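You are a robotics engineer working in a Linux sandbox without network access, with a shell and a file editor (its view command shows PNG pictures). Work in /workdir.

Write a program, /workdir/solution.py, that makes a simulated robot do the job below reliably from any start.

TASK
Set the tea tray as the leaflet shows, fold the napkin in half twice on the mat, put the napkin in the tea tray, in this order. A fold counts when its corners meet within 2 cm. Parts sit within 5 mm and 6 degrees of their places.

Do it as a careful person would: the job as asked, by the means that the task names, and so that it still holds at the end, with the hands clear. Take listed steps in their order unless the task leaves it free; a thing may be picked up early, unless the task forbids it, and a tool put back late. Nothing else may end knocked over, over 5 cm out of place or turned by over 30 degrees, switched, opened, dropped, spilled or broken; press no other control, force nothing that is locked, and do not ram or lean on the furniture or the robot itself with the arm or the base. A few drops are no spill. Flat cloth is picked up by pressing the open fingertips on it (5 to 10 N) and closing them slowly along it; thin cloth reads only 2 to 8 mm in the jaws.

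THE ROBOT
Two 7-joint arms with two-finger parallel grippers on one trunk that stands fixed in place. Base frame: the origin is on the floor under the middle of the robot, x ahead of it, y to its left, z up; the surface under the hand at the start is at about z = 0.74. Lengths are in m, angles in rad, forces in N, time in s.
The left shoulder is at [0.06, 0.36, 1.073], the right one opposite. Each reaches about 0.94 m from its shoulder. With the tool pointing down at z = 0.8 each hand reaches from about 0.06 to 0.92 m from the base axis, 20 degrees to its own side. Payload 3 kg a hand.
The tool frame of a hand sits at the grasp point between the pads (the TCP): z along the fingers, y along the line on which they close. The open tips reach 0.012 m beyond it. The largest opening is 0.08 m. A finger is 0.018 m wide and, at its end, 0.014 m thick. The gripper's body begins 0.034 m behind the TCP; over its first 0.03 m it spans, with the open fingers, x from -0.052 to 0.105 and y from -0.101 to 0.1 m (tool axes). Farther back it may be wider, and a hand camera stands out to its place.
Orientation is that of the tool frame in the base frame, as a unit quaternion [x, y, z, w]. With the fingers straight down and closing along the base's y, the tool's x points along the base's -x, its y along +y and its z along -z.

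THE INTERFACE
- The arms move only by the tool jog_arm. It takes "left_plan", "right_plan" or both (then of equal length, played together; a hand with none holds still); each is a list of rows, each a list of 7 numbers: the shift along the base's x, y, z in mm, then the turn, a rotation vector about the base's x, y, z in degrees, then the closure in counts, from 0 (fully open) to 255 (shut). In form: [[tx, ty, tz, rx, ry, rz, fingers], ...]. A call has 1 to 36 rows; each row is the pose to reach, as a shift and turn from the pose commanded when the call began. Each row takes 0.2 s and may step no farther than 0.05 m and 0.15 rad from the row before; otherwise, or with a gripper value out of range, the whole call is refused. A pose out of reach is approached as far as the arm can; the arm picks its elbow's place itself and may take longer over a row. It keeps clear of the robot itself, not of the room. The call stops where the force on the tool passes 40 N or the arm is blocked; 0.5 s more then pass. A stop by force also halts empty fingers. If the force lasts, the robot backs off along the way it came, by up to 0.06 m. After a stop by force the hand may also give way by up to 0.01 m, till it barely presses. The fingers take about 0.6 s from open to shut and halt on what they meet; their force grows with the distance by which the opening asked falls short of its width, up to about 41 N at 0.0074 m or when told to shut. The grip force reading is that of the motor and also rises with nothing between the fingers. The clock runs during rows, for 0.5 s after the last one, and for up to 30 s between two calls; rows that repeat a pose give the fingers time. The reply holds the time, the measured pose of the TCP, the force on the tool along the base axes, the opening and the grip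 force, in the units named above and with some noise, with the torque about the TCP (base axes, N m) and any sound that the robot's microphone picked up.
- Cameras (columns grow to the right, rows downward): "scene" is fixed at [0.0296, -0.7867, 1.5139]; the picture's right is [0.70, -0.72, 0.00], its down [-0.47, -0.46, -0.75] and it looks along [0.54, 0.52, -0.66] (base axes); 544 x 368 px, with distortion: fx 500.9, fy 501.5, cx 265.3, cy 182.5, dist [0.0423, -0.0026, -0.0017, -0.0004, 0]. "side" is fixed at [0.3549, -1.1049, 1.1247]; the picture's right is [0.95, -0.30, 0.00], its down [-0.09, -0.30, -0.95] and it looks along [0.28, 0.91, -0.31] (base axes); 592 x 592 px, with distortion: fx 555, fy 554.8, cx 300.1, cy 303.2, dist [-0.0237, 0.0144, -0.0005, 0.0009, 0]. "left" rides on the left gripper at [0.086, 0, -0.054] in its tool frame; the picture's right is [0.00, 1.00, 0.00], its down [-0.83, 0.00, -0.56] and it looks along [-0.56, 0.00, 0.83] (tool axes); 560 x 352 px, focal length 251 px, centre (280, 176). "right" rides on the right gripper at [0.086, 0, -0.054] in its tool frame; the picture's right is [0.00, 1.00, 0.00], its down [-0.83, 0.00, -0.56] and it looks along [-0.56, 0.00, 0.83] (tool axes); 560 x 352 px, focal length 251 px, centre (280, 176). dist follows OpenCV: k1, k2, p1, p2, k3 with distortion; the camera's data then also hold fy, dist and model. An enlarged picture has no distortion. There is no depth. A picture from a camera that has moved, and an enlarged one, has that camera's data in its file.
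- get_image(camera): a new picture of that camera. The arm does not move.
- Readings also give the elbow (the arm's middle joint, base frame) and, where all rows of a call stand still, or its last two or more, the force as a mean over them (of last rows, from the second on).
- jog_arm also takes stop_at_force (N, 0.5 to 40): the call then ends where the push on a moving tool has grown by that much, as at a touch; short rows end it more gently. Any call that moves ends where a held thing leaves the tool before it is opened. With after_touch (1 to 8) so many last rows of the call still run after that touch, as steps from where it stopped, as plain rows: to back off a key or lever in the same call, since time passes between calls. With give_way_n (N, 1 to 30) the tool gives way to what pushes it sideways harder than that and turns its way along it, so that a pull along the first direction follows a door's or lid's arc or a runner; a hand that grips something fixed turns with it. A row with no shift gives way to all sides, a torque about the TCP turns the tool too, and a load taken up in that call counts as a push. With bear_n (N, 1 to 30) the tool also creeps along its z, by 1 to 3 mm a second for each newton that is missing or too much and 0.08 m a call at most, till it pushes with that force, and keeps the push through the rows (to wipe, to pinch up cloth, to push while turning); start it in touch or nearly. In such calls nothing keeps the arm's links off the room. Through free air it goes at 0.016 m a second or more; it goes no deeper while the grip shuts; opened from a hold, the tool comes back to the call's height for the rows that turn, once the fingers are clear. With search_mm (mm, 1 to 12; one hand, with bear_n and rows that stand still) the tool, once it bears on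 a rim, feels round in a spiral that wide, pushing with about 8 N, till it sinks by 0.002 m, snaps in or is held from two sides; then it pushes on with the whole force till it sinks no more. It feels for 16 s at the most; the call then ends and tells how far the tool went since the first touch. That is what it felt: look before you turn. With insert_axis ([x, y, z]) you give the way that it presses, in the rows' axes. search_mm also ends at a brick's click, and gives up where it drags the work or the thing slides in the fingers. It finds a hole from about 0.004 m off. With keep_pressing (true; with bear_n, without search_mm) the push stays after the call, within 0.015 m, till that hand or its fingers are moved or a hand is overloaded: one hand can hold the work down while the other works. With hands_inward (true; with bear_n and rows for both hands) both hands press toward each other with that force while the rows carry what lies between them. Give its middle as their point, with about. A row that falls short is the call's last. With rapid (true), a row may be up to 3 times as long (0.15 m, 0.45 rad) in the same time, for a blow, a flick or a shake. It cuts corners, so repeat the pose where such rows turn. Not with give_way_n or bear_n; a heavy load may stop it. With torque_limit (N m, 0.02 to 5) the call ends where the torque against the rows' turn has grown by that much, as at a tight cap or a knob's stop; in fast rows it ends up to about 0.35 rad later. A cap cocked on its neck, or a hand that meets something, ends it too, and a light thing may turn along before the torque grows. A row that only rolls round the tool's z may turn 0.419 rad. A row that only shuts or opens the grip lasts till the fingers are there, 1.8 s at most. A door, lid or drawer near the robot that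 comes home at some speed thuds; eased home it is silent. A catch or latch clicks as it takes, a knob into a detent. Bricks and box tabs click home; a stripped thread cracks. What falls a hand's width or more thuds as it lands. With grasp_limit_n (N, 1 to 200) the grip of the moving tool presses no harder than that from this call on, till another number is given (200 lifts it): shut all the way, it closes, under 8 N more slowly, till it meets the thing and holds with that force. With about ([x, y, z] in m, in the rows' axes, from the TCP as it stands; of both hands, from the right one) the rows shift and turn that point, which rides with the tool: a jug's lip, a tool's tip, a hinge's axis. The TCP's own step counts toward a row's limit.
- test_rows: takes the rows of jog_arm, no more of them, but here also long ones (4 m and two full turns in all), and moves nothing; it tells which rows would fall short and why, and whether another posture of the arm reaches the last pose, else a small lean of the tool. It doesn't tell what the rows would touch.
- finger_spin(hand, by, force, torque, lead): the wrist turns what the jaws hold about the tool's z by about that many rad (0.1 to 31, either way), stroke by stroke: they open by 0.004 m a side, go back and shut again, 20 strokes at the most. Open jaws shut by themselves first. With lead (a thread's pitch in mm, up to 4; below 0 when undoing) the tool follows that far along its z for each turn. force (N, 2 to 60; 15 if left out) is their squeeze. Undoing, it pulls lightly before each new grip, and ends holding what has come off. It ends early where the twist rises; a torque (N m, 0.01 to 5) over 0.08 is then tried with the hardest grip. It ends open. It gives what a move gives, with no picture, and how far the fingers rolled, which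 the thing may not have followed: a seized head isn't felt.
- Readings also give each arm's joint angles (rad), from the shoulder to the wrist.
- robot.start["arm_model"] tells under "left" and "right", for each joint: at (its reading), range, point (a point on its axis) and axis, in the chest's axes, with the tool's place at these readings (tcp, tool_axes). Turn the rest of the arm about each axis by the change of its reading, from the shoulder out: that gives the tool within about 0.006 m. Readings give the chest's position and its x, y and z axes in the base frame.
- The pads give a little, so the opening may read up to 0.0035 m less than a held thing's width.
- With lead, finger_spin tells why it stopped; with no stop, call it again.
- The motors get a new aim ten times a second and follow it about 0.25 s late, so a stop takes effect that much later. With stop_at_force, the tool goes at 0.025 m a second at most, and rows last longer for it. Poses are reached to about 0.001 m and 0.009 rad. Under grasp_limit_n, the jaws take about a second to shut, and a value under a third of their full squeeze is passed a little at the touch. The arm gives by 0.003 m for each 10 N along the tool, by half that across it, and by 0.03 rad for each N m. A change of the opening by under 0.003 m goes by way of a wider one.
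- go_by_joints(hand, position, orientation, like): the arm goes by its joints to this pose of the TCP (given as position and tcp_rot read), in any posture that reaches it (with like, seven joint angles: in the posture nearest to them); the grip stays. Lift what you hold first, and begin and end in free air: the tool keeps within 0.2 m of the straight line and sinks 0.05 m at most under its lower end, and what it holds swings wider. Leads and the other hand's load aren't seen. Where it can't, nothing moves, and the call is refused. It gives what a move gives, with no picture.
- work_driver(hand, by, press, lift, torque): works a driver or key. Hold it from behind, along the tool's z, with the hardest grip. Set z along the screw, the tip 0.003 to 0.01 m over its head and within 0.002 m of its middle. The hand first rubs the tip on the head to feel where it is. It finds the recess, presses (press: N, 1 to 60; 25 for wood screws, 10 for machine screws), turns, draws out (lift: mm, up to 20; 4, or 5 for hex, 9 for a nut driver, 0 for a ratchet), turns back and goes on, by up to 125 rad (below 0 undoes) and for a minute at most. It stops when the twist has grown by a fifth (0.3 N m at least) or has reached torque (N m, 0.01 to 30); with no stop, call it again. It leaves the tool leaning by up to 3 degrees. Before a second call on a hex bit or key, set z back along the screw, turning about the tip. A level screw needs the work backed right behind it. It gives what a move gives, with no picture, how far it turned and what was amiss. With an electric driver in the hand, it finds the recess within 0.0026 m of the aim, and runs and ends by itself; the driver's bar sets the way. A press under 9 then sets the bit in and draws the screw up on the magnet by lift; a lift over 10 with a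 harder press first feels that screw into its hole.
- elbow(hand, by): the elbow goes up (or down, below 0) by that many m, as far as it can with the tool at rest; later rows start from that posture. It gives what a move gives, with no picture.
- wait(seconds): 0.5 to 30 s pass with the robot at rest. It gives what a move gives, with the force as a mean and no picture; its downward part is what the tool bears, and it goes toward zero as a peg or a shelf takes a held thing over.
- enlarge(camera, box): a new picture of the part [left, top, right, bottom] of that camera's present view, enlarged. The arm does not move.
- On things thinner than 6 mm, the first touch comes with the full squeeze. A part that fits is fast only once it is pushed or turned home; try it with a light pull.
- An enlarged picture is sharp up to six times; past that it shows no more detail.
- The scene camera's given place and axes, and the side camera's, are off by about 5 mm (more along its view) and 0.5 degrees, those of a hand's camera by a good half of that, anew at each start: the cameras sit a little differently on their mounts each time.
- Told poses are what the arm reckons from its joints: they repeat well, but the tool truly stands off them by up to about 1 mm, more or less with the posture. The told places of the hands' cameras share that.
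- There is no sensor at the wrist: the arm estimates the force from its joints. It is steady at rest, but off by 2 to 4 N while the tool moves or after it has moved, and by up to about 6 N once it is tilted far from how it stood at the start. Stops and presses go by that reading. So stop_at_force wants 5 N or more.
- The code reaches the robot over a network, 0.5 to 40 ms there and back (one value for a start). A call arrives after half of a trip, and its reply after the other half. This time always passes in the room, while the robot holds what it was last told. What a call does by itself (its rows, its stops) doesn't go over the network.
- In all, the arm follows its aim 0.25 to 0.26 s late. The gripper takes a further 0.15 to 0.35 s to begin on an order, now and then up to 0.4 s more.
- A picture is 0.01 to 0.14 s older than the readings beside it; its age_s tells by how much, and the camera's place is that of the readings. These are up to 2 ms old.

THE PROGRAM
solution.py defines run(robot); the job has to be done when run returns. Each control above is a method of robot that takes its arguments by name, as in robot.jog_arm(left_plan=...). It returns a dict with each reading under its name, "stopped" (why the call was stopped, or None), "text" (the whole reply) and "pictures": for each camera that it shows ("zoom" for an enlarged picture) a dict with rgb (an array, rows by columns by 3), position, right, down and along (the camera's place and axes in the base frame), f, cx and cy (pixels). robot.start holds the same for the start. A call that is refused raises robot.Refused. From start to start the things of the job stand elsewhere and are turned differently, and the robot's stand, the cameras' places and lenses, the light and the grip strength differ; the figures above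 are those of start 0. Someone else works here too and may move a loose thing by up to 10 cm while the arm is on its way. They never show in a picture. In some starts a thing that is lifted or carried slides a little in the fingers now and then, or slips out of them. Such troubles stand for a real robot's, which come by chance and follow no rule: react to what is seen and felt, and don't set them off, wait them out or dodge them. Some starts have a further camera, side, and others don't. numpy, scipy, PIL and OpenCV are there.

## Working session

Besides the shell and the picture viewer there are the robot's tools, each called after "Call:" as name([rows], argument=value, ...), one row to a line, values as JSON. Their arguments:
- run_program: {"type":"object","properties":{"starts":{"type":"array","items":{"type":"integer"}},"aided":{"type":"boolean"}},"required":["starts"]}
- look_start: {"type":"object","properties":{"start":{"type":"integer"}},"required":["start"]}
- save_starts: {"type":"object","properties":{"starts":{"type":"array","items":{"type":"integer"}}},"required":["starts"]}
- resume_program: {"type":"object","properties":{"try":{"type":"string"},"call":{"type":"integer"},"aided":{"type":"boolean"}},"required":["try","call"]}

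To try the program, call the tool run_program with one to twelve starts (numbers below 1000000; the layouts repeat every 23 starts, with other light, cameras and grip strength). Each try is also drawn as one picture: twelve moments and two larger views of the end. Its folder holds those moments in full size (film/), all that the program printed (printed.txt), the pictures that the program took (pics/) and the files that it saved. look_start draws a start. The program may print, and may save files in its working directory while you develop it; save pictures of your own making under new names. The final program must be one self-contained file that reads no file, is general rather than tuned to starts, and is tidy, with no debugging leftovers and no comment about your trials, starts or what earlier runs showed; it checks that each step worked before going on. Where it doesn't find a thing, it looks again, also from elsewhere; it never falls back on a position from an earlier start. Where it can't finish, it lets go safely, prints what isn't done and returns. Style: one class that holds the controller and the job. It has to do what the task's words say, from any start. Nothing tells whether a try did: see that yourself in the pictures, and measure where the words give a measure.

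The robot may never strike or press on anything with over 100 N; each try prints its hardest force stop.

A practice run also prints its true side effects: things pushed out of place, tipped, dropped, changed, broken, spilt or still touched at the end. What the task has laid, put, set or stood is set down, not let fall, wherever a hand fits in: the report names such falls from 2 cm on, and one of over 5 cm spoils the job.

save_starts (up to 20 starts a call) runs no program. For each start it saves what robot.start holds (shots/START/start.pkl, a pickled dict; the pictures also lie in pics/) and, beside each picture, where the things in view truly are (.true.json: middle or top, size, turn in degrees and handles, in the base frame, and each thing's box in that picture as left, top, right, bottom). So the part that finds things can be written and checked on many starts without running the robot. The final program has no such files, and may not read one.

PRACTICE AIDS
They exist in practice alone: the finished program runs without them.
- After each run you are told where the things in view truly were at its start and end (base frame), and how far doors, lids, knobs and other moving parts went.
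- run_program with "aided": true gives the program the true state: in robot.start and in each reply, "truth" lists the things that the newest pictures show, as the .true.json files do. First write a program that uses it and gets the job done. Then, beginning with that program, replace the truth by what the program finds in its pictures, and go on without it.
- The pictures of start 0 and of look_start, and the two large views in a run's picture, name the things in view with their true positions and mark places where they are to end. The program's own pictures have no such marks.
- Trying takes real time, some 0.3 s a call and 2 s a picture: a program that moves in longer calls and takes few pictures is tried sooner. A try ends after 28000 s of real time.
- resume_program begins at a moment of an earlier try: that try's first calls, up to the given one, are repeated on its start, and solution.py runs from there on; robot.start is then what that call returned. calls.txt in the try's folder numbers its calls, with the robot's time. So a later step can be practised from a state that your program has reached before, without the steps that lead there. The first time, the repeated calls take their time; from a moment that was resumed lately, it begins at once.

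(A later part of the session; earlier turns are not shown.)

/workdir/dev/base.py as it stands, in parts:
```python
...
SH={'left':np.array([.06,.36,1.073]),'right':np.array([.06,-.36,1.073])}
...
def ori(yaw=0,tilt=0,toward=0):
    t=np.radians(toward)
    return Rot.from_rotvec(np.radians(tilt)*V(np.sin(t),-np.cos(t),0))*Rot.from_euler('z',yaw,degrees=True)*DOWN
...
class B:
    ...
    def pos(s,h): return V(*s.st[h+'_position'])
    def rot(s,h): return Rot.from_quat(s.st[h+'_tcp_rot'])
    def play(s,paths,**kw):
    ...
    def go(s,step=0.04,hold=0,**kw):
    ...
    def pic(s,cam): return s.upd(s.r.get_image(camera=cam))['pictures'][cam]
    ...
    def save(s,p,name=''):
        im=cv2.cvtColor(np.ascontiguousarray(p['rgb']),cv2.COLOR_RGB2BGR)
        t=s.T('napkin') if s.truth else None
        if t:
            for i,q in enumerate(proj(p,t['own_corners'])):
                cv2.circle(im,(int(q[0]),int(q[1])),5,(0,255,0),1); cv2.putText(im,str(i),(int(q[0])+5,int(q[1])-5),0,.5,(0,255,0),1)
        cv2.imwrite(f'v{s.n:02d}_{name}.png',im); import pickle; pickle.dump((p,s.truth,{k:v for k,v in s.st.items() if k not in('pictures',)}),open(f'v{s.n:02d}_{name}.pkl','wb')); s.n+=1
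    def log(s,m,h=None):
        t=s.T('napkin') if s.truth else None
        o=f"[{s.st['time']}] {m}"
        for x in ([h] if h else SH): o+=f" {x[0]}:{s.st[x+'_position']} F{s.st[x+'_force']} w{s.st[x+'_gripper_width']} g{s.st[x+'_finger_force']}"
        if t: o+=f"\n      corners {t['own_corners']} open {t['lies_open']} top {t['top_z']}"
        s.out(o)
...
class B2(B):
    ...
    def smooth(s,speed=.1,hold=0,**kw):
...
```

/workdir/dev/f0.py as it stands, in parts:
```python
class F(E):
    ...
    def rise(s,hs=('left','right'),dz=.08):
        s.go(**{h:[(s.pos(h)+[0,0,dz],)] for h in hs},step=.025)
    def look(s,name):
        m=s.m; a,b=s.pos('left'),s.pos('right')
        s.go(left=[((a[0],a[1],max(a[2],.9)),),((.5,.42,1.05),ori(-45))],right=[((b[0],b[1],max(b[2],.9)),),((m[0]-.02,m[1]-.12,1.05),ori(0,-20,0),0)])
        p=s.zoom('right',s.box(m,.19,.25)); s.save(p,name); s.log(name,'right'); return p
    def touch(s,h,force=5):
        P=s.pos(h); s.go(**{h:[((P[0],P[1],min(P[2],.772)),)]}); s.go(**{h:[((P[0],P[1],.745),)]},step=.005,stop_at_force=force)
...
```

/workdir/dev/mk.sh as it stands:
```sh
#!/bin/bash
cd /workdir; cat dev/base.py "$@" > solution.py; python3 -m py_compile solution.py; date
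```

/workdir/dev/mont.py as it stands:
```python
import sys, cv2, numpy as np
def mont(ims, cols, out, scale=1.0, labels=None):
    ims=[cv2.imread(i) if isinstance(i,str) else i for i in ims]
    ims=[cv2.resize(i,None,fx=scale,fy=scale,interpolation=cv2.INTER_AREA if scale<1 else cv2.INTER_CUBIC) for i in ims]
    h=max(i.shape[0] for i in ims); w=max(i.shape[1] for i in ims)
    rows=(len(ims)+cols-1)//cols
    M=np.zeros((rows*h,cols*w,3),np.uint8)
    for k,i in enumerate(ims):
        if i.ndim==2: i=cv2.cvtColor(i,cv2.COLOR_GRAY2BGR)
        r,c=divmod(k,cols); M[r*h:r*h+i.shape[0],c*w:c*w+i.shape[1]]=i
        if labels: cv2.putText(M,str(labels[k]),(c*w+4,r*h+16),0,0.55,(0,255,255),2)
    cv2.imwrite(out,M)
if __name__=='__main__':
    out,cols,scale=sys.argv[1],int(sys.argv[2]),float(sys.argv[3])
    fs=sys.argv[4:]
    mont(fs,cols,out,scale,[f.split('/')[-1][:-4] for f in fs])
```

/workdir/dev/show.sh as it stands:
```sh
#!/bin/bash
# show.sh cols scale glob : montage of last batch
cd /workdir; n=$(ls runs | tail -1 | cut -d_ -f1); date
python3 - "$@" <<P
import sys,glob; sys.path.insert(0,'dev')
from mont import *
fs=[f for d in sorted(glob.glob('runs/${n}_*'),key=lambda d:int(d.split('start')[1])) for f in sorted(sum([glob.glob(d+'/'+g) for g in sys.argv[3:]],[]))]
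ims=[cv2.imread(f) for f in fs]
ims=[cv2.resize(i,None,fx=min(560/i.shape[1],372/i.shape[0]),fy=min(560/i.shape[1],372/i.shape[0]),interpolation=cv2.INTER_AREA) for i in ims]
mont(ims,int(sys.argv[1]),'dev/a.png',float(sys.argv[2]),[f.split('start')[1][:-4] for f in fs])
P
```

```bash
cd /workdir; dev/show.sh 4 0.8 'v*.png'; cat runs/028*/printed.txt; cat runs/028*/log.txt | cut -c1-700 
```

```text
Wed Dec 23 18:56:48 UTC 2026
  stopped: stopped in row 5 (right hand): the force on the tool passed its limit at 40 N (the readings are from after the stop); the commanded pose is now the measured one
time: 290.9
left_position: [0.6203, 0.0895, 0.7581]
left_tcp_rot: [0.993, 0.022, -0.117, 0.003]
left_force: [2.0, 0.0, -2.1]
left_mean force: [1.79, 0.59, 7.01]
left_torque: [0.01, 0.18, -0.03]
left_gripper_width: 0.0128
left_finger_force: 0.0
left_joint angles: [0.024, 0.862, 0.449, 1.7, -0.316, 0.881, -2.501]
left_elbow: [0.347, 0.3171, 1.2218]
right_position: [0.4548, 0.0848, 0.7581]
right_tcp_rot: [0.97, 0.022, 0.24, -0.004]
right_force: [-1.8, 0.4, 0.4]
right_mean force: [-4.18, -1.03, 7.6]
right_torque: [0.22, -0.23, -0.11]
right_gripper_width: 0.0109
right_finger_force: 0.0
right_joint angles: [0.801, 0.658, 0.024, 2.044, -1.349, 0.358, -1.096]
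right_elbow: [0.238, -0.1729, 1.2719]
left joints allow a turn about the tool's z of: [1.396, -5.236]
right joints allow a turn about the tool's z of: [5.061, -2.443]
chest position: [0.0001, 0.0002, 1.073]
chest axes: [[1.0, 0.0, 0.0], [0.0, 1.0, 0.0], [0.0, 0.0, 1.0]]
head pan, tilt: [-0.045, 0.866]
stops so far: 1, the hardest at 40 N
stopped in row 5 (right hand): the force on the tool passed its limit at 40 N (the readings are from after the stop); the commanded pose is now the measured one
[290.9] pinched l:[0.6203, 0.0895, 0.7581] F[2.0, 0.0, -2.1] w0.0128 g0.0 r:[0.4548, 0.0848, 0.7581] F[-1.8, 0.4, 0.4] w0.0109 g0.0
      corners [[0.479, -0.083, 0.744], [0.495, -0.065, 0.759], [0.476, 0.253, 0.744], [0.459, 0.251, 0.744]] open 0.5 top 0.764
[0.01, 0.18, -0.03] [0.22, -0.23, -0.11]
[296.2] hang l:[0.6179, -0.0115, 0.9395] F[0.0, 0.4, -2.0] w0.0022 g21.5 r:[0.4553, -0.0177, 0.9398] F[-1.2, -1.2, -0.2] w0.0 g17.9
      corners [[0.541, 0.006, 0.744], [0.544, -0.009, 0.744], [0.582, 0.034, 0.744], [0.565, 0.038, 0.744]] open 0.1 top 0.938
[-0.07, 0.07, -0.11] [0.49, -0.19, -0.14]
[301.4] landed l:[0.618, 0.2274, 0.7704] F[0.5, -0.2, 0.0] w0.0026 g21.6 r:[0.4556, 0.2221, 0.77] F[-3.1, -0.8, -0.7] w0.0 g17.8
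      corners [[0.556, 0.028, 0.755], [0.545, 0.047, 0.758], [0.596, 0.047, 0.743], [0.578, 0.053, 0.744]] open 0.21 top 0.777
[-0.13, 0.12, 0.08] [0.3, -0.29, -0.05]
[311.0] fold2 r:[0.5003, -0.0248, 1.05] F[-0.2, -0.3, -0.3] w0.08 g0.2
      corners [[0.556, 0.029, 0.755], [0.546, 0.048, 0.756], [0.595, 0.047, 0.743], [0.578, 0.054, 0.744]] open 0.21 top 0.777
```

```bash
cd /workdir; cat > dev/f2.py <<'P'
def run(robot):
    s=F(robot); m=s.m
    a=2.4; RL,RR=ori(-180+a,-14,a),ori(180+a,22,a); W={'left':44,'right':44}; G={h:255*(1-W[h]/80) for h in W}
    def shots(n):
        s.log(n); s.save(s.pic('right'),n)
    s.go(right=[((.42,-.1,.95),ori(90),G['right']),((.42,0,.92),RR),((.455,.084,.85),)],left=[((.6,.35,1.0),ori(-90),G['left']),((.6,.35,1.0),RL),((.65,.091,.87),)])
    xl,xr=.616,.4625
    s.go(left=[((xl,.091,.79),)],right=[((xr,.084,.79),)])
    for h in SH: s.touch(h,6)
    shots('down')
    s.play({h:[(s.pos(h),s.rot(h),min(255,G[h]+(255-G[h])*i/7)) for i in range(1,10)] for h in SH},bear_n=7,insert_axis=[0,0,-1])
    shots('pinched')
    if min(s.st[h+'_gripper_width'] for h in SH)<.0008 or s.st['stopped']: return
    y=.088; 
    def two(*w,**k): s.smooth(left=[((xl,y,z),RL) for y,z in w],right=[((xr,y-.006,z),RR) for y,z in w],**k)
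    two((y,.90),(y-.02,.94),(y-.10,.94),speed=.07,hold=3); shots('hang')
    two((y-.04,.89),(y+.09,.785),(y+.14,.77),speed=.07); shots('landed')
    s.play({h:[(s.pos(h)+[0,.002*i,0],s.rot(h),255-i*20) for i in range(1,7)] for h in SH})
    s.rise()
    s.go(left=[((.6,.35,.95),ori(-90))],right=[((.45,.05,.95),ori(90))])
    s.look('fold2')
P
dev/mk.sh dev/f0.py dev/f2.py
```

```text
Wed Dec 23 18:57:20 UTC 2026
```

Call:
resume_program(try="025_start9", call=123, aided=true)

```text
start 9: the program ran to its end; ended at 311 s after 19 calls; force stops 0; side effects: none; picture: runs/029_start9/film.png
truly, at the start (base frame, m): tea tray middle [0.512, -0.371, 0.751], turned -162.0 degrees; tea caddy middle [0.826, 0.295, 0.776], turned -46.0 degrees; sugar tin middle [0.432, 0.463, 0.767], turned 3.0 degrees; milk powder tin middle [0.66, 0.414, 0.765], turned -51.0 degrees; enamel cup middle [0.539, 0.498, 0.771], turned 101.0 degrees; napkin middle [0.502, 0.113, 0.76], its own corners [[0.448, 0.207, 0.744], [0.479, 0.094, 0.744], [0.543, -0.033, 0.744], [0.547, 0.193, 0.744]], 31% lying open; mat top [0.52, 0.095, 0.743], turned -90.0 degrees; tea tray top [0.548, -0.36, 0.746], turned -162.0 degrees; tea tray leaflet middle [0.849, -0.033, 0.873], turned -99.0 degrees
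truly, at the end (base frame, m): tea tray middle [0.512, -0.371, 0.751], turned -162.0 degrees; tea caddy middle [0.826, 0.295, 0.776], turned -46.0 degrees; sugar tin middle [0.432, 0.463, 0.767], turned 3.0 degrees; milk powder tin middle [0.66, 0.414, 0.765], turned -51.0 degrees; enamel cup middle [0.539, 0.498, 0.771], turned 101.0 degrees; napkin middle [0.542, 0.158, 0.748], its own corners [[0.462, 0.071, 0.745], [0.486, 0.083, 0.761], [0.474, 0.082, 0.744], [0.462, 0.077, 0.744]], 26% lying open; mat top [0.52, 0.095, 0.743], turned -90.0 degrees; tea tray top [0.548, -0.36, 0.746], turned -162.0 degrees; tea tray leaflet middle [0.849, -0.033, 0.873], turned -99.0 degrees
```

```bash
cd /workdir; dev/show.sh 3 0.8 'v*.png'; grep -v "as much as" runs/029*/log.txt | cut -c1-200 
```

```text
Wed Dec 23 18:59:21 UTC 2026
  stopped: stopped in row 5 (left hand): the force on the tool changed 
  stopped: stopped in row 5 (right hand): the force on the tool changed
[285.0] down l:[0.6154, 0.0908, 0.7581] F[1.0, 1.8, -0.9] w0.0442 g0.1 r:[0.462, 0.0841, 0.759] F[-2.2, 0.1, 1.8] w0.0446 g0.0
      corners [[0.47, -0.085, 0.744], [0.486, -0.068, 0.759], [0.465, 0.254, 0.744], [0.449, 0.252, 0.744]] open 0.52 top 0.763
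[291.0] pinched l:[0.6163, 0.0907, 0.7582] F[0.3, 1.6, 7.1] w0.0037 g21.9 r:[0.4627, 0.0839, 0.7588] F[-0.9, -0.9, 7.0] w0.0038 g21.7
      corners [[0.467, -0.068, 0.744], [0.487, -0.055, 0.759], [0.465, 0.236, 0.744], [0.451, 0.233, 0.744]] open 0.46 top 0.764
[296.3] hang l:[0.6151, -0.0116, 0.9365] F[-0.4, 0.5, -1.7] w0.0018 g22.1 r:[0.4623, -0.0183, 0.9362] F[-1.4, -0.6, 0.0] w0.0037 g21.6
      corners [[0.46, -0.034, 0.769], [0.486, -0.043, 0.784], [0.47, -0.01, 0.771], [0.456, -0.006, 0.77]] open 0.08 top 0.942
[301.5] landed l:[0.6153, 0.2275, 0.7703] F[0.8, 0.3, 0.4] w0.0019 g22.1 r:[0.4624, 0.2217, 0.7706] F[-3.1, -0.6, -0.6] w0.0037 g21.8
      corners [[0.462, 0.07, 0.745], [0.486, 0.081, 0.761], [0.474, 0.08, 0.744], [0.461, 0.076, 0.744]] open 0.25 top 0.774
[311.0] fold2 r:[0.4997, -0.0257, 1.0504] F[-0.2, -0.5, -0.3] w0.08 g0.1
      corners [[0.462, 0.071, 0.745], [0.486, 0.083, 0.761], [0.474, 0.082, 0.744], [0.462, 0.077, 0.744]] open 0.26 top 0.767
```

View /workdir/dev/a.png

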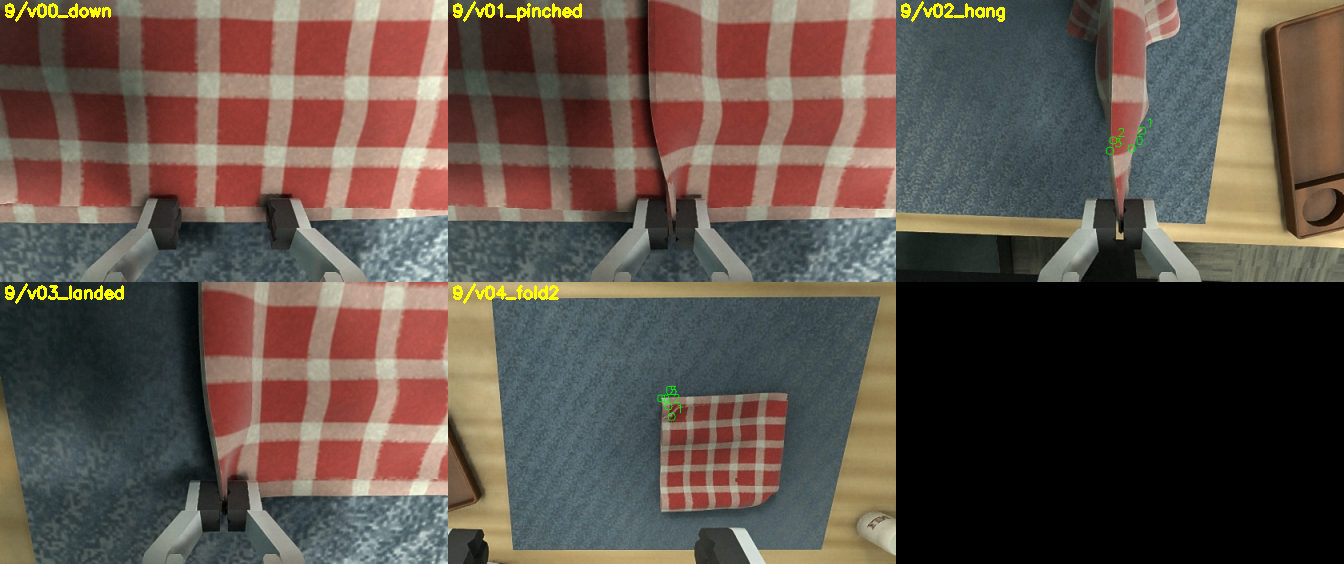

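```bash
cd /workdir && ls && ls dev && cat dev/base.py && cat dev/f0.py
```

```text
__pycache__
dev
pics
runs
shots
solution.py
start0
a.png
b.png
base.py
e1.py
e2.py
e3.py
e4.py
e5.py
e6.py
e7.py
f0.py
f1.py
f2.py
mk.sh
mont.py
res.sh
rv.py
show.sh
import cv2, numpy as np, time
from scipy.spatial.transform import Rotation as Rot, Slerp
DOWN = Rot.from_quat([0,1,0,0])
SH={'left':np.array([.06,.36,1.073]),'right':np.array([.06,-.36,1.073])}
def V(*a): return np.array(a,float)
def ori(yaw=0,tilt=0,toward=0):
    t=np.radians(toward)
    return Rot.from_rotvec(np.radians(tilt)*V(np.sin(t),-np.cos(t),0))*Rot.from_euler('z',yaw,degrees=True)*DOWN
def proj(p,P):
    d=np.asarray(P)-p['position']; z=d@p['along']
    return np.stack([p['cx']+p['f']*(d@p['right'])/z,p['cy']+p.get('fy',p['f'])*(d@p['down'])/z],-1)
class B:
    def __init__(s,robot):
        s.r=robot; s.st=dict(robot.start); s.grip={h:255*(1-s.st[h+"_gripper_width"]/.0801) if s.st[h+"_gripper_width"]>.012 else 255 for h in SH}; s.n=0
        s.truth=robot.start.get('truth')
    def upd(s,r):
        s.st.update(r)
        if r.get('truth'): s.truth=r['truth']
        return r
    def T(s,name):
        for t in s.truth:
            if t['name']==name: return t
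    def pos(s,h): return V(*s.st[h+'_position'])
    def rot(s,h): return Rot.from_quat(s.st[h+'_tcp_rot'])
    def play(s,paths,**kw):
        n=len(next(iter(paths.values())))
        for a in range(0,n,36):
            args={}
            for h,path in paths.items():
                p0,r0=s.pos(h),s.rot(h)
                args[h+'_plan']=[[*((p-p0)*1000).tolist(),*np.degrees((r*r0.inv()).as_rotvec()).tolist(),int(np.clip(g,0,255))] for p,r,g in path[a:a+36]]
                s.grip[h]=path[a:a+36][-1][2]
            r=s.upd(s.r.jog_arm(**args,**kw))
            if r['stopped']:
                s.out('  stopped: '+(r['stopped'][:60] if 'as much as' in r['stopped'] else r['stopped'])); break
        return r
    def go(s,step=0.04,hold=0,**kw):
        ways={h:kw.pop(h) for h in('left','right') if h in kw}
        cur={h:(s.pos(h),s.rot(h),s.grip[h]) for h in ways}
        paths={h:[] for h in ways}
        for k in range(len(next(iter(ways.values())))):
            n=1; tg={}
            for h in ways:
                w=list(ways[h][k])+[None]*2
                tg[h]=tuple(c if v is None else v for c,v in zip(cur[h],w[:3]))
                tg[h]=(V(*tg[h][0]),)+tg[h][1:]
                n=max(n,np.linalg.norm(tg[h][0]-cur[h][0])/step,(tg[h][1]*cur[h][1].inv()).magnitude()/0.13)
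            n=int(np.ceil(n))
            for h in ways:
                rv=(tg[h][1]*cur[h][1].inv()).as_rotvec()
                for i in range(1,n+1):
                    f=i/n
                    paths[h].append((cur[h][0]+(tg[h][0]-cur[h][0])*f,Rot.from_rotvec(rv*f)*cur[h][1],tg[h][2]))
                cur[h]=tg[h]
        for h in ways: paths[h]+=[paths[h][-1]]*hold
        return s.play(paths,**kw)
    def fingers(s,h,g,rows=4,**kw):
        g0=s.grip[h]
        return s.play({h:[(s.pos(h),s.rot(h),g0+(g-g0)*(i+1)/rows) for i in range(rows)]},**kw)
    def pic(s,cam): return s.upd(s.r.get_image(camera=cam))['pictures'][cam]
    def zoom(s,cam,pts,pad=10):
        p=s.r.start["pictures"].get(cam) or s.pic(cam); s.r.start["pictures"][cam]=p
        if cam in SH:
            R=s.rot(cam); p=dict(p,position=s.pos(cam)+R.apply([.086,0,-.054]),right=R.apply([0,1,0]),down=R.apply([-.8264,0,-.5631]),along=R.apply([-.5631,0,.8264]))
        q=proj(p,pts); H,W=p['rgb'].shape[:2]
        lo=np.maximum(q.min(0)-pad,0);hi=np.minimum(q.max(0)+pad,[W,H])
        return s.upd(s.r.enlarge(camera=cam,box=[int(v) for v in [*lo,*hi]]))['pictures']['zoom']
    def box(s,c,a,b=None,h=0):
        return [V(*c)+[i*a,j*(b or a),k*h] for i in(-1,1) for j in(-1,1) for k in (-1,1)]
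    def save(s,p,name=''):
        im=cv2.cvtColor(np.ascontiguousarray(p['rgb']),cv2.COLOR_RGB2BGR)
        t=s.T('napkin') if s.truth else None
        if t:
            for i,q in enumerate(proj(p,t['own_corners'])):
                cv2.circle(im,(int(q[0]),int(q[1])),5,(0,255,0),1); cv2.putText(im,str(i),(int(q[0])+5,int(q[1])-5),0,.5,(0,255,0),1)
        cv2.imwrite(f'v{s.n:02d}_{name}.png',im); import pickle; pickle.dump((p,s.truth,{k:v for k,v in s.st.items() if k not in('pictures',)}),open(f'v{s.n:02d}_{name}.pkl','wb')); s.n+=1
    def log(s,m,h=None):
        t=s.T('napkin') if s.truth else None
        o=f"[{s.st['time']}] {m}"
        for x in ([h] if h else SH): o+=f" {x[0]}:{s.st[x+'_position']} F{s.st[x+'_force']} w{s.st[x+'_gripper_width']} g{s.st[x+'_finger_force']}"
        if t: o+=f"\n      corners {t['own_corners']} open {t['lies_open']} top {t['top_z']}"
        s.out(o)
    def out(s,*o):
        open('log.txt','a').write(' '.join(map(str,o))+'\n')
    def pinch(s,h,p,R,width=40,force=6):
        g=int(255*(1-width/80))
        s.go(**{h:[((p[0],p[1],.84),R,g),((p[0],p[1],.765),)]})
        s.go(**{h:[((p[0],p[1],.745),)]},step=.005,stop_at_force=force)
        s.log('down',h)
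        P,Q=s.pos(h),s.rot(h)
        s.play({h:[(P,Q,min(255,g+(255-g)*(i+1)/6)) for i in range(9)]},bear_n=force)
        s.log('pinched',h)
    def rect(s,p,c,half,z=.744,res=.001):
        xs=c[0]+half[0]-np.arange(int(2*half[0]/res))*res; ys=c[1]+half[1]-np.arange(int(2*half[1]/res))*res
        X,Y=np.meshgrid(xs,ys,indexing='ij'); q=proj(p,np.stack([X,Y,X*0+z],-1)).astype(np.float32)-.5
        return cv2.remap(np.ascontiguousarray(p['rgb']),q[...,0],q[...,1],cv2.INTER_LINEAR),X,Y
    def exposed(s,p,c):
        im,X,Y=s.rect(p,c,(.035,.035)); im=im.astype(float)
        m=(im[...,0]>im[...,2]*1.08+2); d=np.hypot(X-c[0],Y-c[1])<.035
        f=m[d].mean(); v=V((X-c[0])[m&d].mean(),(Y-c[1])[m&d].mean()) if f else V(1,0)
        return f,np.degrees(np.arctan2(v[1],v[0]))
    def corner(s,h,i,p,inset=.03,width=30,near=None):
        C=np.array(s.T('napkin')['own_corners']); f,a=s.exposed(p,C[i]); d=V(np.cos(np.radians(a)),np.sin(np.radians(a)))
        yaw=wrap(a,near if near is not None else (-90 if h=='left' else 90),180)
        s.out('corner',i,f,a,yaw)
        s.go(**{h:[((C[i,0],C[i,1],.95),ori(yaw))]})
        for k in range(3):
            s.pinch(h,C[i,:2]+d*(inset+k*.008),ori(yaw),width=width+8*k)
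            if s.st[h+'_gripper_width']>.0008: return True
            s.save(s.pic(h),'miss')
            s.go(**{h:[(s.pos(h)+[0,0,.05],)]})
def wrap(a,c,per=360): return (a-c+per/2)%per-per/2+c
def U(a): return V(np.cos(np.radians(a)),np.sin(np.radians(a)),0)
class B2(B):
    def C(s): return np.array(s.T('napkin')['own_corners'])
    def smooth(s,speed=.1,hold=0,**kw):
        ways={h:kw.pop(h) for h in('left','right') if h in kw}; K={}
        for h,w in ways.items():
            k=[(s.pos(h),s.rot(h),s.grip[h])]
            for x in w:
                x=list(x)+[None]*2; k.append(tuple(c if v is None else v for c,v in zip(k[-1],x[:3])))
            K[h]=k
        n=len(k)
        L=np.cumsum([0]+[max(max(np.linalg.norm(V(*K[h][i+1][0])-K[h][i][0]),(K[h][i+1][1]*K[h][i][1].inv()).magnitude()*speed/.42,1e-4) for h in K) for i in range(n-1)])
        N=int(np.ceil(L[-1]/speed/.2))+1; t=np.arange(1,N+1)/N; t=(t-np.sin(2*np.pi*t)/2/np.pi*.5)*L[-1]; t=np.minimum(t,L[-1])
        paths={}
        for h,k in K.items():
            P=np.array([np.interp(t,L,[x[0][j] for x in k]) for j in range(3)]).T; R=Slerp(L,Rot.concatenate([x[1] for x in k]))(t); G=np.interp(t,L,[x[2] for x in k])
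            paths[h]=[(P[i],R[i],G[i]) for i in range(N)]; paths[h]+=[paths[h][-1]]*hold
        return s.play(paths,**kw)
    def pin(s,h,p,R,width=44,force=6,shift=(0,0,0),rows=6):
        g=int(255*(1-width/80))
        s.go(**{h:[((p[0],p[1],max(.84,min(.9,s.pos(h)[2]))),R,g),((p[0],p[1],.767),)]})
        s.go(**{h:[((p[0],p[1],.745),)]},step=.005,stop_at_force=force)
        P,Q=s.pos(h),s.rot(h)
        s.play({h:[(P+V(*shift)*min(1,(i+1)/rows),Q,min(255,g+(255-g)*(i+1)/rows)) for i in range(rows+3)]},bear_n=force)
        s.log('pinched',h)
        return s.st[h+'_gripper_width']>.0008
class E(B2):
    m=V(.52,.095,.743)
    def look(s,name):
        m=s.m; b=s.pos('right')
        s.go(right=[((b[0],b[1],max(b[2],.95)),),((m[0]-.02,m[1]-.08,1.05),ori(0,-20,0),0)])
        p=s.zoom('right',s.box(m,.18,.25)); s.save(p,name); s.log(name,'right'); return p
    def park(s):
        a,b=s.pos('left'),s.pos('right')
        s.go(left=[(a+[0,0,.1],),((.5,.42,1.1),)],right=[(b+[0,0,.1],),(b+[0,0,.3],)])
    def edge(s,A,Bc,w=36,along=.016,rim=.016):
        e=A-Bc; e[2]=0; e/=np.linalg.norm(e); nrm=V(-e[1],e[0],0); ang=np.degrees(np.arctan2(e[1],e[0]))-90
        if nrm@(V(*s.T('napkin')['centre'])-A)<0: nrm=-nrm
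        s.go(right=[((.5,-.25,1.05),ori(90))],left=[((.5,.4,1.05),ori(-90))])
        for h,c,sg in(('left',A,1),('right',Bc,-1)):
            for ww in (w,w+8,w+16):
                q=c-e*sg*along+nrm*(ww/2000+rim)
                if s.pin(h,q,ori(ang-90*sg),ww,shift=nrm*ww/2000): break
                s.go(**{h:[(s.pos(h)+[0,0,.05],)]})
            s.save(s.pic(h),'grip')
        s.d=np.linalg.norm(s.pos('left')-s.pos('right'))/2
    def two(s,*w,**k): s.smooth(left=[((x,s.m[1]+s.d,z),ori(-90)) for x,z in w],right=[((x,s.m[1]-s.d,z),ori(90)) for x,z in w],**k)
    def unpin(s,shift,w=36,rows=5):
        g=255*(1-w/80)
        s.play({h:[(s.pos(h)+V(*shift)*min(1,(i+1)/rows),s.rot(h),255+(g-255)*min(1,(i+1)/rows)) for i in range(rows+2)] for h in SH})
class F(E):
    def ang(s,v): return np.degrees(np.arctan2(v[1],v[0]))
    def pin2(s,L,R,width=44,force=6,rows=6):
        g=int(255*(1-width/80)); A={'left':L,'right':R}
        s.go(**{h:[((a[0][0],a[0][1],max(.86,s.pos(h)[2])),a[1],g),((a[0][0],a[0][1],.80),)] for h,a in A.items()})
        for h,a in A.items():
            s.go(**{h:[((a[0][0],a[0][1],.769),)]})
            s.go(**{h:[((a[0][0],a[0][1],.745),)]},step=.005,stop_at_force=force)
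            P,Q=s.pos(h),s.rot(h); sh=V(*a[2]) if len(a)>2 else V(0,0,0)
            s.play({h:[(P+sh*min(1,(i+1)/rows),Q,min(255,g+(255-g)*(i+1)/rows)) for i in range(rows+3)]},bear_n=force)
        s.log('pinched')
    def spread(s,h,w=44,force=4,shift=(0,0,0),rows=6):
        P=s.pos(h); s.go(**{h:[((P[0],P[1],.745),)]},step=.005,stop_at_force=5)
        P,Q=s.pos(h),s.rot(h); g=255*(1-w/80)
        s.play({h:[(P+V(*shift)*min(1,(i+1)/rows),Q,255+(g-255)*min(1,(i+1)/rows)) for i in range(rows+2)]},bear_n=force)
        s.log('spread',h)
    def rise(s,hs=('left','right'),dz=.08):
        s.go(**{h:[(s.pos(h)+[0,0,dz],)] for h in hs},step=.025)
    def look(s,name):
        m=s.m; a,b=s.pos('left'),s.pos('right')
        s.go(left=[((a[0],a[1],max(a[2],.9)),),((.5,.42,1.05),ori(-45))],right=[((b[0],b[1],max(b[2],.9)),),((m[0]-.02,m[1]-.12,1.05),ori(0,-20,0),0)])
        p=s.zoom('right',s.box(m,.19,.25)); s.save(p,name); s.log(name,'right'); return p
    def touch(s,h,force=5):
        P=s.pos(h); s.go(**{h:[((P[0],P[1],min(P[2],.772)),)]}); s.go(**{h:[((P[0],P[1],.745),)]},step=.005,stop_at_force=force)
    def slide(s,L,R,force=4,g=200):
        A={h:a for h,a in (('left',L),('right',R)) if a}
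        s.go(**{h:[((a[0][0],a[0][1],max(.86,s.pos(h)[2])),a[1],g),((a[0][0],a[0][1],.80),)] for h,a in A.items()})
        for h in A: s.touch(h)
        s.play({h:[(s.pos(h)+V(*a[2])*min(1,i/8),s.rot(h),g) for i in range(1,10)] for h,a in A.items()},bear_n=force)
        s.log('slid'); s.rise(tuple(A))
    def close(s,h,g,sh,force=6,rows=8):
        P,Q=s.pos(h),s.rot(h)
        s.play({h:[(P+V(*sh)*min(1,(i+1)/rows),Q,min(255,g+(255-g)*(i+1)/rows)) for i in range(rows+2)]},bear_n=force)
def roll(R,deg,toward):
    t=np.radians(toward); return Rot.from_rotvec(np.radians(deg)*V(np.sin(t),-np.cos(t),0))*R
```

```bash
cd /workdir && cat dev/f1.py && cat dev/f2.py && cat dev/mk.sh dev/show.sh dev/rv.py dev/mont.py; ls runs | tail -30
```

```text
def run(robot):
    s=F(robot); m=s.m
    s.go(right=[((.5,-.25,1.05),ori(90))],left=[((.5,.4,1.05),ori(-90))])
    A,Bc=V(.655,.252,0),V(.673,-.073,0)
    w=52; 
    s.pin2((A-.02*U(95)-(w/2000-.002)*U(5),ori(-85),-w/2000*U(5)),(Bc+.02*U(84)-(w/2000-.002)*U(-6),ori(84),-w/2000*U(-6)),width=w)
    s.d=.145
    s.two((.58,.85),(.45,1.05),(.30,1.09),hold=3)
    s.log('hang'); s.save(s.zoom('scene',s.box([.3,.1,.9],.1,.18,.18)),'hang')
    s.two((.38,1.0),(.64,.765))
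    s.spread('left',w,shift=(w/2000,0,0)); s.spread('right',w,shift=(w/2000,0,0)); s.rise()
    s.look('flat')
    C=s.C(); o=np.argsort(C[:,0]); near=sorted(o[:2],key=lambda i:-C[i,1]); far=sorted(o[2:],key=lambda i:-C[i,1])
    Q=[]
    for n,f,sg in zip(near,far,(1,-1)):
        e=C[f]-C[n]; e[2]=0; e/=np.linalg.norm(e); a=s.ang(e)
        Q.append((C[n]+.16*e+.022*U(a-90*sg),ori(a-90*sg)))
    s.go(right=[((.5,-.2,1.0),ori(90))],left=[((.5,.35,1.0),ori(-90))])
    s.pin2(*Q,width=62)
    s.d=.142
    x=s.pos('left')[0]
    s.two((x,.88),(x-.02,.93),(x-.10,.93),hold=3)
    s.log('hang'); s.save(s.zoom('scene',s.box([x-.1,.1,.85],.1,.18,.12)),'hang'); s.save(s.pic('left'),'hang')
    s.two((x-.02,.87),(x+.10,.765),speed=.08)
    s.log('landed'); s.save(s.pic('left'),'land')
    s.play({h:[(s.pos(h),s.rot(h),255-i*20) for i in range(1,7)] for h in SH})
    s.save(s.pic('left'),'open')
    s.rise()
    s.look('fold1')
def run(robot):
    s=F(robot); m=s.m
    a=2.4; RL,RR=ori(-180+a,-14,a),ori(180+a,22,a); W={'left':44,'right':44}; G={h:255*(1-W[h]/80) for h in W}
    def shots(n):
        s.log(n); s.save(s.pic('right'),n)
    s.go(right=[((.42,-.1,.95),ori(90),G['right']),((.42,0,.92),RR),((.455,.084,.85),)],left=[((.6,.35,1.0),ori(-90),G['left']),((.6,.35,1.0),RL),((.65,.091,.87),)])
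    xl,xr=.616,.4625
    s.go(left=[((xl,.091,.79),)],right=[((xr,.084,.79),)])
    for h in SH: s.touch(h,6)
    shots('down')
    s.play({h:[(s.pos(h),s.rot(h),min(255,G[h]+(255-G[h])*i/7)) for i in range(1,10)] for h in SH},bear_n=7,insert_axis=[0,0,-1])
    shots('pinched')
    if min(s.st[h+'_gripper_width'] for h in SH)<.0008 or s.st['stopped']: return
    y=.088; 
    def two(*w,**k): s.smooth(left=[((xl,y,z),RL) for y,z in w],right=[((xr,y-.006,z),RR) for y,z in w],**k)
    two((y,.90),(y-.02,.94),(y-.10,.94),speed=.07,hold=3); shots('hang')
    two((y-.04,.89),(y+.09,.785),(y+.14,.77),speed=.07); shots('landed')
    s.play({h:[(s.pos(h)+[0,.002*i,0],s.rot(h),255-i*20) for i in range(1,7)] for h in SH})
    s.rise()
    s.go(left=[((.6,.35,.95),ori(-90))],right=[((.45,.05,.95),ori(90))])
    s.look('fold2')
#!/bin/bash
cd /workdir; cat dev/base.py "$@" > solution.py; python3 -m py_compile solution.py; date
#!/bin/bash
# show.sh cols scale glob : montage of last batch
cd /workdir; n=$(ls runs | tail -1 | cut -d_ -f1); date
python3 - "$@" <<P
import sys,glob; sys.path.insert(0,'dev')
from mont import *
fs=[f for d in sorted(glob.glob('runs/${n}_*'),key=lambda d:int(d.split('start')[1])) for f in sorted(sum([glob.glob(d+'/'+g) for g in sys.argv[3:]],[]))]
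ims=[cv2.imread(f) for f in fs]
ims=[cv2.resize(i,None,fx=min(560/i.shape[1],372/i.shape[0]),fy=min(560/i.shape[1],372/i.shape[0]),interpolation=cv2.INTER_AREA) for i in ims]
mont(ims,int(sys.argv[1]),'dev/a.png',float(sys.argv[2]),[f.split('start')[1][:-4] for f in fs])
P
import pickle,cv2,numpy as np,sys
exec(open('dev/base.py').read())
def rv(f,half=.19,res=.0006,z=.748,pts=()):
    p,t,st=pickle.load(open(f,'rb')); n=[x for x in t if x['name']=='napkin'][0]
    im,X,Y=B.rect(None,p,n['centre'],(half,half),z=z,res=res)
    im=cv2.cvtColor(im,cv2.COLOR_RGB2BGR)
    for i,c in enumerate(n['own_corners']+list(pts)):
        q=(int((Y[0,0]-c[1])/res),int((X[0,0]-c[0])/res)); cv2.circle(im,q,4,(0,255,0),1); cv2.putText(im,str(i),(q[0]+4,q[1]-4),0,.5,(0,255,0),1)
    return im
if __name__=='__main__':
    from mont import mont
    mont([rv(f) for f in sys.argv[3:]],int(sys.argv[1]),'dev/b.png',float(sys.argv[2]),[f[5:-4] for f in sys.argv[3:]])
import sys, cv2, numpy as np
def mont(ims, cols, out, scale=1.0, labels=None):
    ims=[cv2.imread(i) if isinstance(i,str) else i for i in ims]
    ims=[cv2.resize(i,None,fx=scale,fy=scale,interpolation=cv2.INTER_AREA if scale<1 else cv2.INTER_CUBIC) for i in ims]
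    h=max(i.shape[0] for i in ims); w=max(i.shape[1] for i in ims)
    rows=(len(ims)+cols-1)//cols
    M=np.zeros((rows*h,cols*w,3),np.uint8)
    for k,i in enumerate(ims):
        if i.ndim==2: i=cv2.cvtColor(i,cv2.COLOR_GRAY2BGR)
        r,c=divmod(k,cols); M[r*h:r*h+i.shape[0],c*w:c*w+i.shape[1]]=i
        if labels: cv2.putText(M,str(labels[k]),(c*w+4,r*h+16),0,0.55,(0,255,255),2)
    cv2.imwrite(out,M)
if __name__=='__main__':
    out,cols,scale=sys.argv[1],int(sys.argv[2]),float(sys.argv[3])
    fs=sys.argv[4:]
    mont(fs,cols,out,scale,[f.split('/')[-1][:-4] for f in fs])
007_start6
007_start9
008_start12
008_start15
008_start6
008_start9
009_start12
009_start15
009_start6
009_start9
010_start9
011_start9
012_start9
013_start9
014_start9
015_start9
016_start9
017_start9
018_start9
019_start9
020_start9
021_start9
022_start9
023_start9
024_start9
025_start9
026_start9
027_start9
028_start9
029_start9
```

View /workdir/start0/pics/000_scene.png

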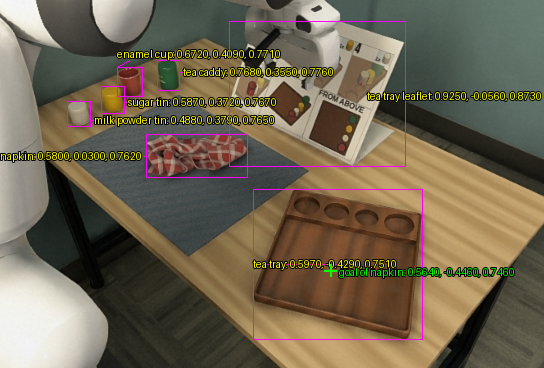

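```bash
cd /workdir && cat shots/0/pics/000_scene.true.json | head -c 5000; echo; ls shots/0/pics; cat shots/0/pics/000_scene.json; python3 dev/mont.py dev/a.png 4 0.7 $(for i in 0 1 2 3 4 5 6 7 8 9 10 11 12 13 14 15 16 17 18 19 20 21 22; do echo shots/$i/pics/000_scene.png; done)
```

```text
{"time_s": 0.0, "things": [{"name": "tea tray", "centre": [0.597, -0.429, 0.751], "size": [0.3, 0.28, 0.022], "yaw": 28.0, "tilt": 0, "foot_top_z": [0.74, 0.762], "box": [253, 189, 422, 339]}, {"name": "tea caddy", "centre": [0.768, 0.355, 0.776], "size": [0.055, 0.055, 0.073], "yaw": -107.0, "tilt": 0, "foot_top_z": [0.74, 0.813], "box": [157, 60, 179, 90]}, {"name": "sugar tin", "centre": [0.587, 0.372, 0.767], "size": [0.051, 0.051, 0.055], "yaw": 173.0, "tilt": 0, "foot_top_z": [0.74, 0.795], "box": [101, 86, 124, 113]}, {"name": "milk powder tin", "centre": [0.488, 0.379, 0.765], "size": [0.047, 0.047, 0.051], "yaw": 177.0, "tilt": 0, "foot_top_z": [0.74, 0.791], "box": [67, 101, 90, 126]}, {"name": "enamel cup", "centre": [0.672, 0.409, 0.771], "size": [0.059, 0.058, 0.062], "yaw": 69.0, "tilt": 0, "foot_top_z": [0.74, 0.802], "box": [117, 67, 142, 96]}, {"name": "napkin", "centre": [0.58, 0.03, 0.762], "corners": [[0.713, -0.008, 0.759], [0.534, 0.124, 0.744], [0.482, 0.066, 0.744], [0.665, -0.058, 0.754]], "top_z": 0.818, "own_corners": [[0.534, 0.124, 0.744], [0.552, 0.016, 0.744], [0.627, 0.014, 0.773], [0.614, 0.112, 0.747]], "lies_open": 0.24, "box": [146, 134, 247, 177]}, {"name": "mat", "top": [0.57, 0.045, 0.743], "size": [0.5, 0.37], "yaw": -90.0}, {"name": "tea tray", "top": [0.564, -0.446, 0.746], "size": [0.21, 0.266], "yaw": 28.0}, {"name": "tea tray leaflet", "centre": [0.925, -0.056, 0.873], "size": [0.42, 0.193, 0.265], "yaw": -87.0, "tilt": 0, "foot_top_z":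 [0.74, 1.005], "box": [229, 21, 405, 166]}]}
000_left.json
000_left.png
000_left.true.json
000_right.json
000_right.png
000_right.true.json
000_scene.json
000_scene.png
000_scene.true.json
000_side.json
000_side.png
000_side.true.json
{"position": [0.0296, -0.7867, 1.5139], "right": [0.6961, -0.718, 0.0], "down": [-0.4722, -0.4578, -0.7533], "along": [0.5408, 0.5243, -0.6577], "f": 500.9, "cx": 265.3, "cy": 182.5, "fy": 501.5, "dist": [0.0423, -0.0026, -0.0017, -0.0004, 0], "model": "radial", "age_s": 0.052}
```

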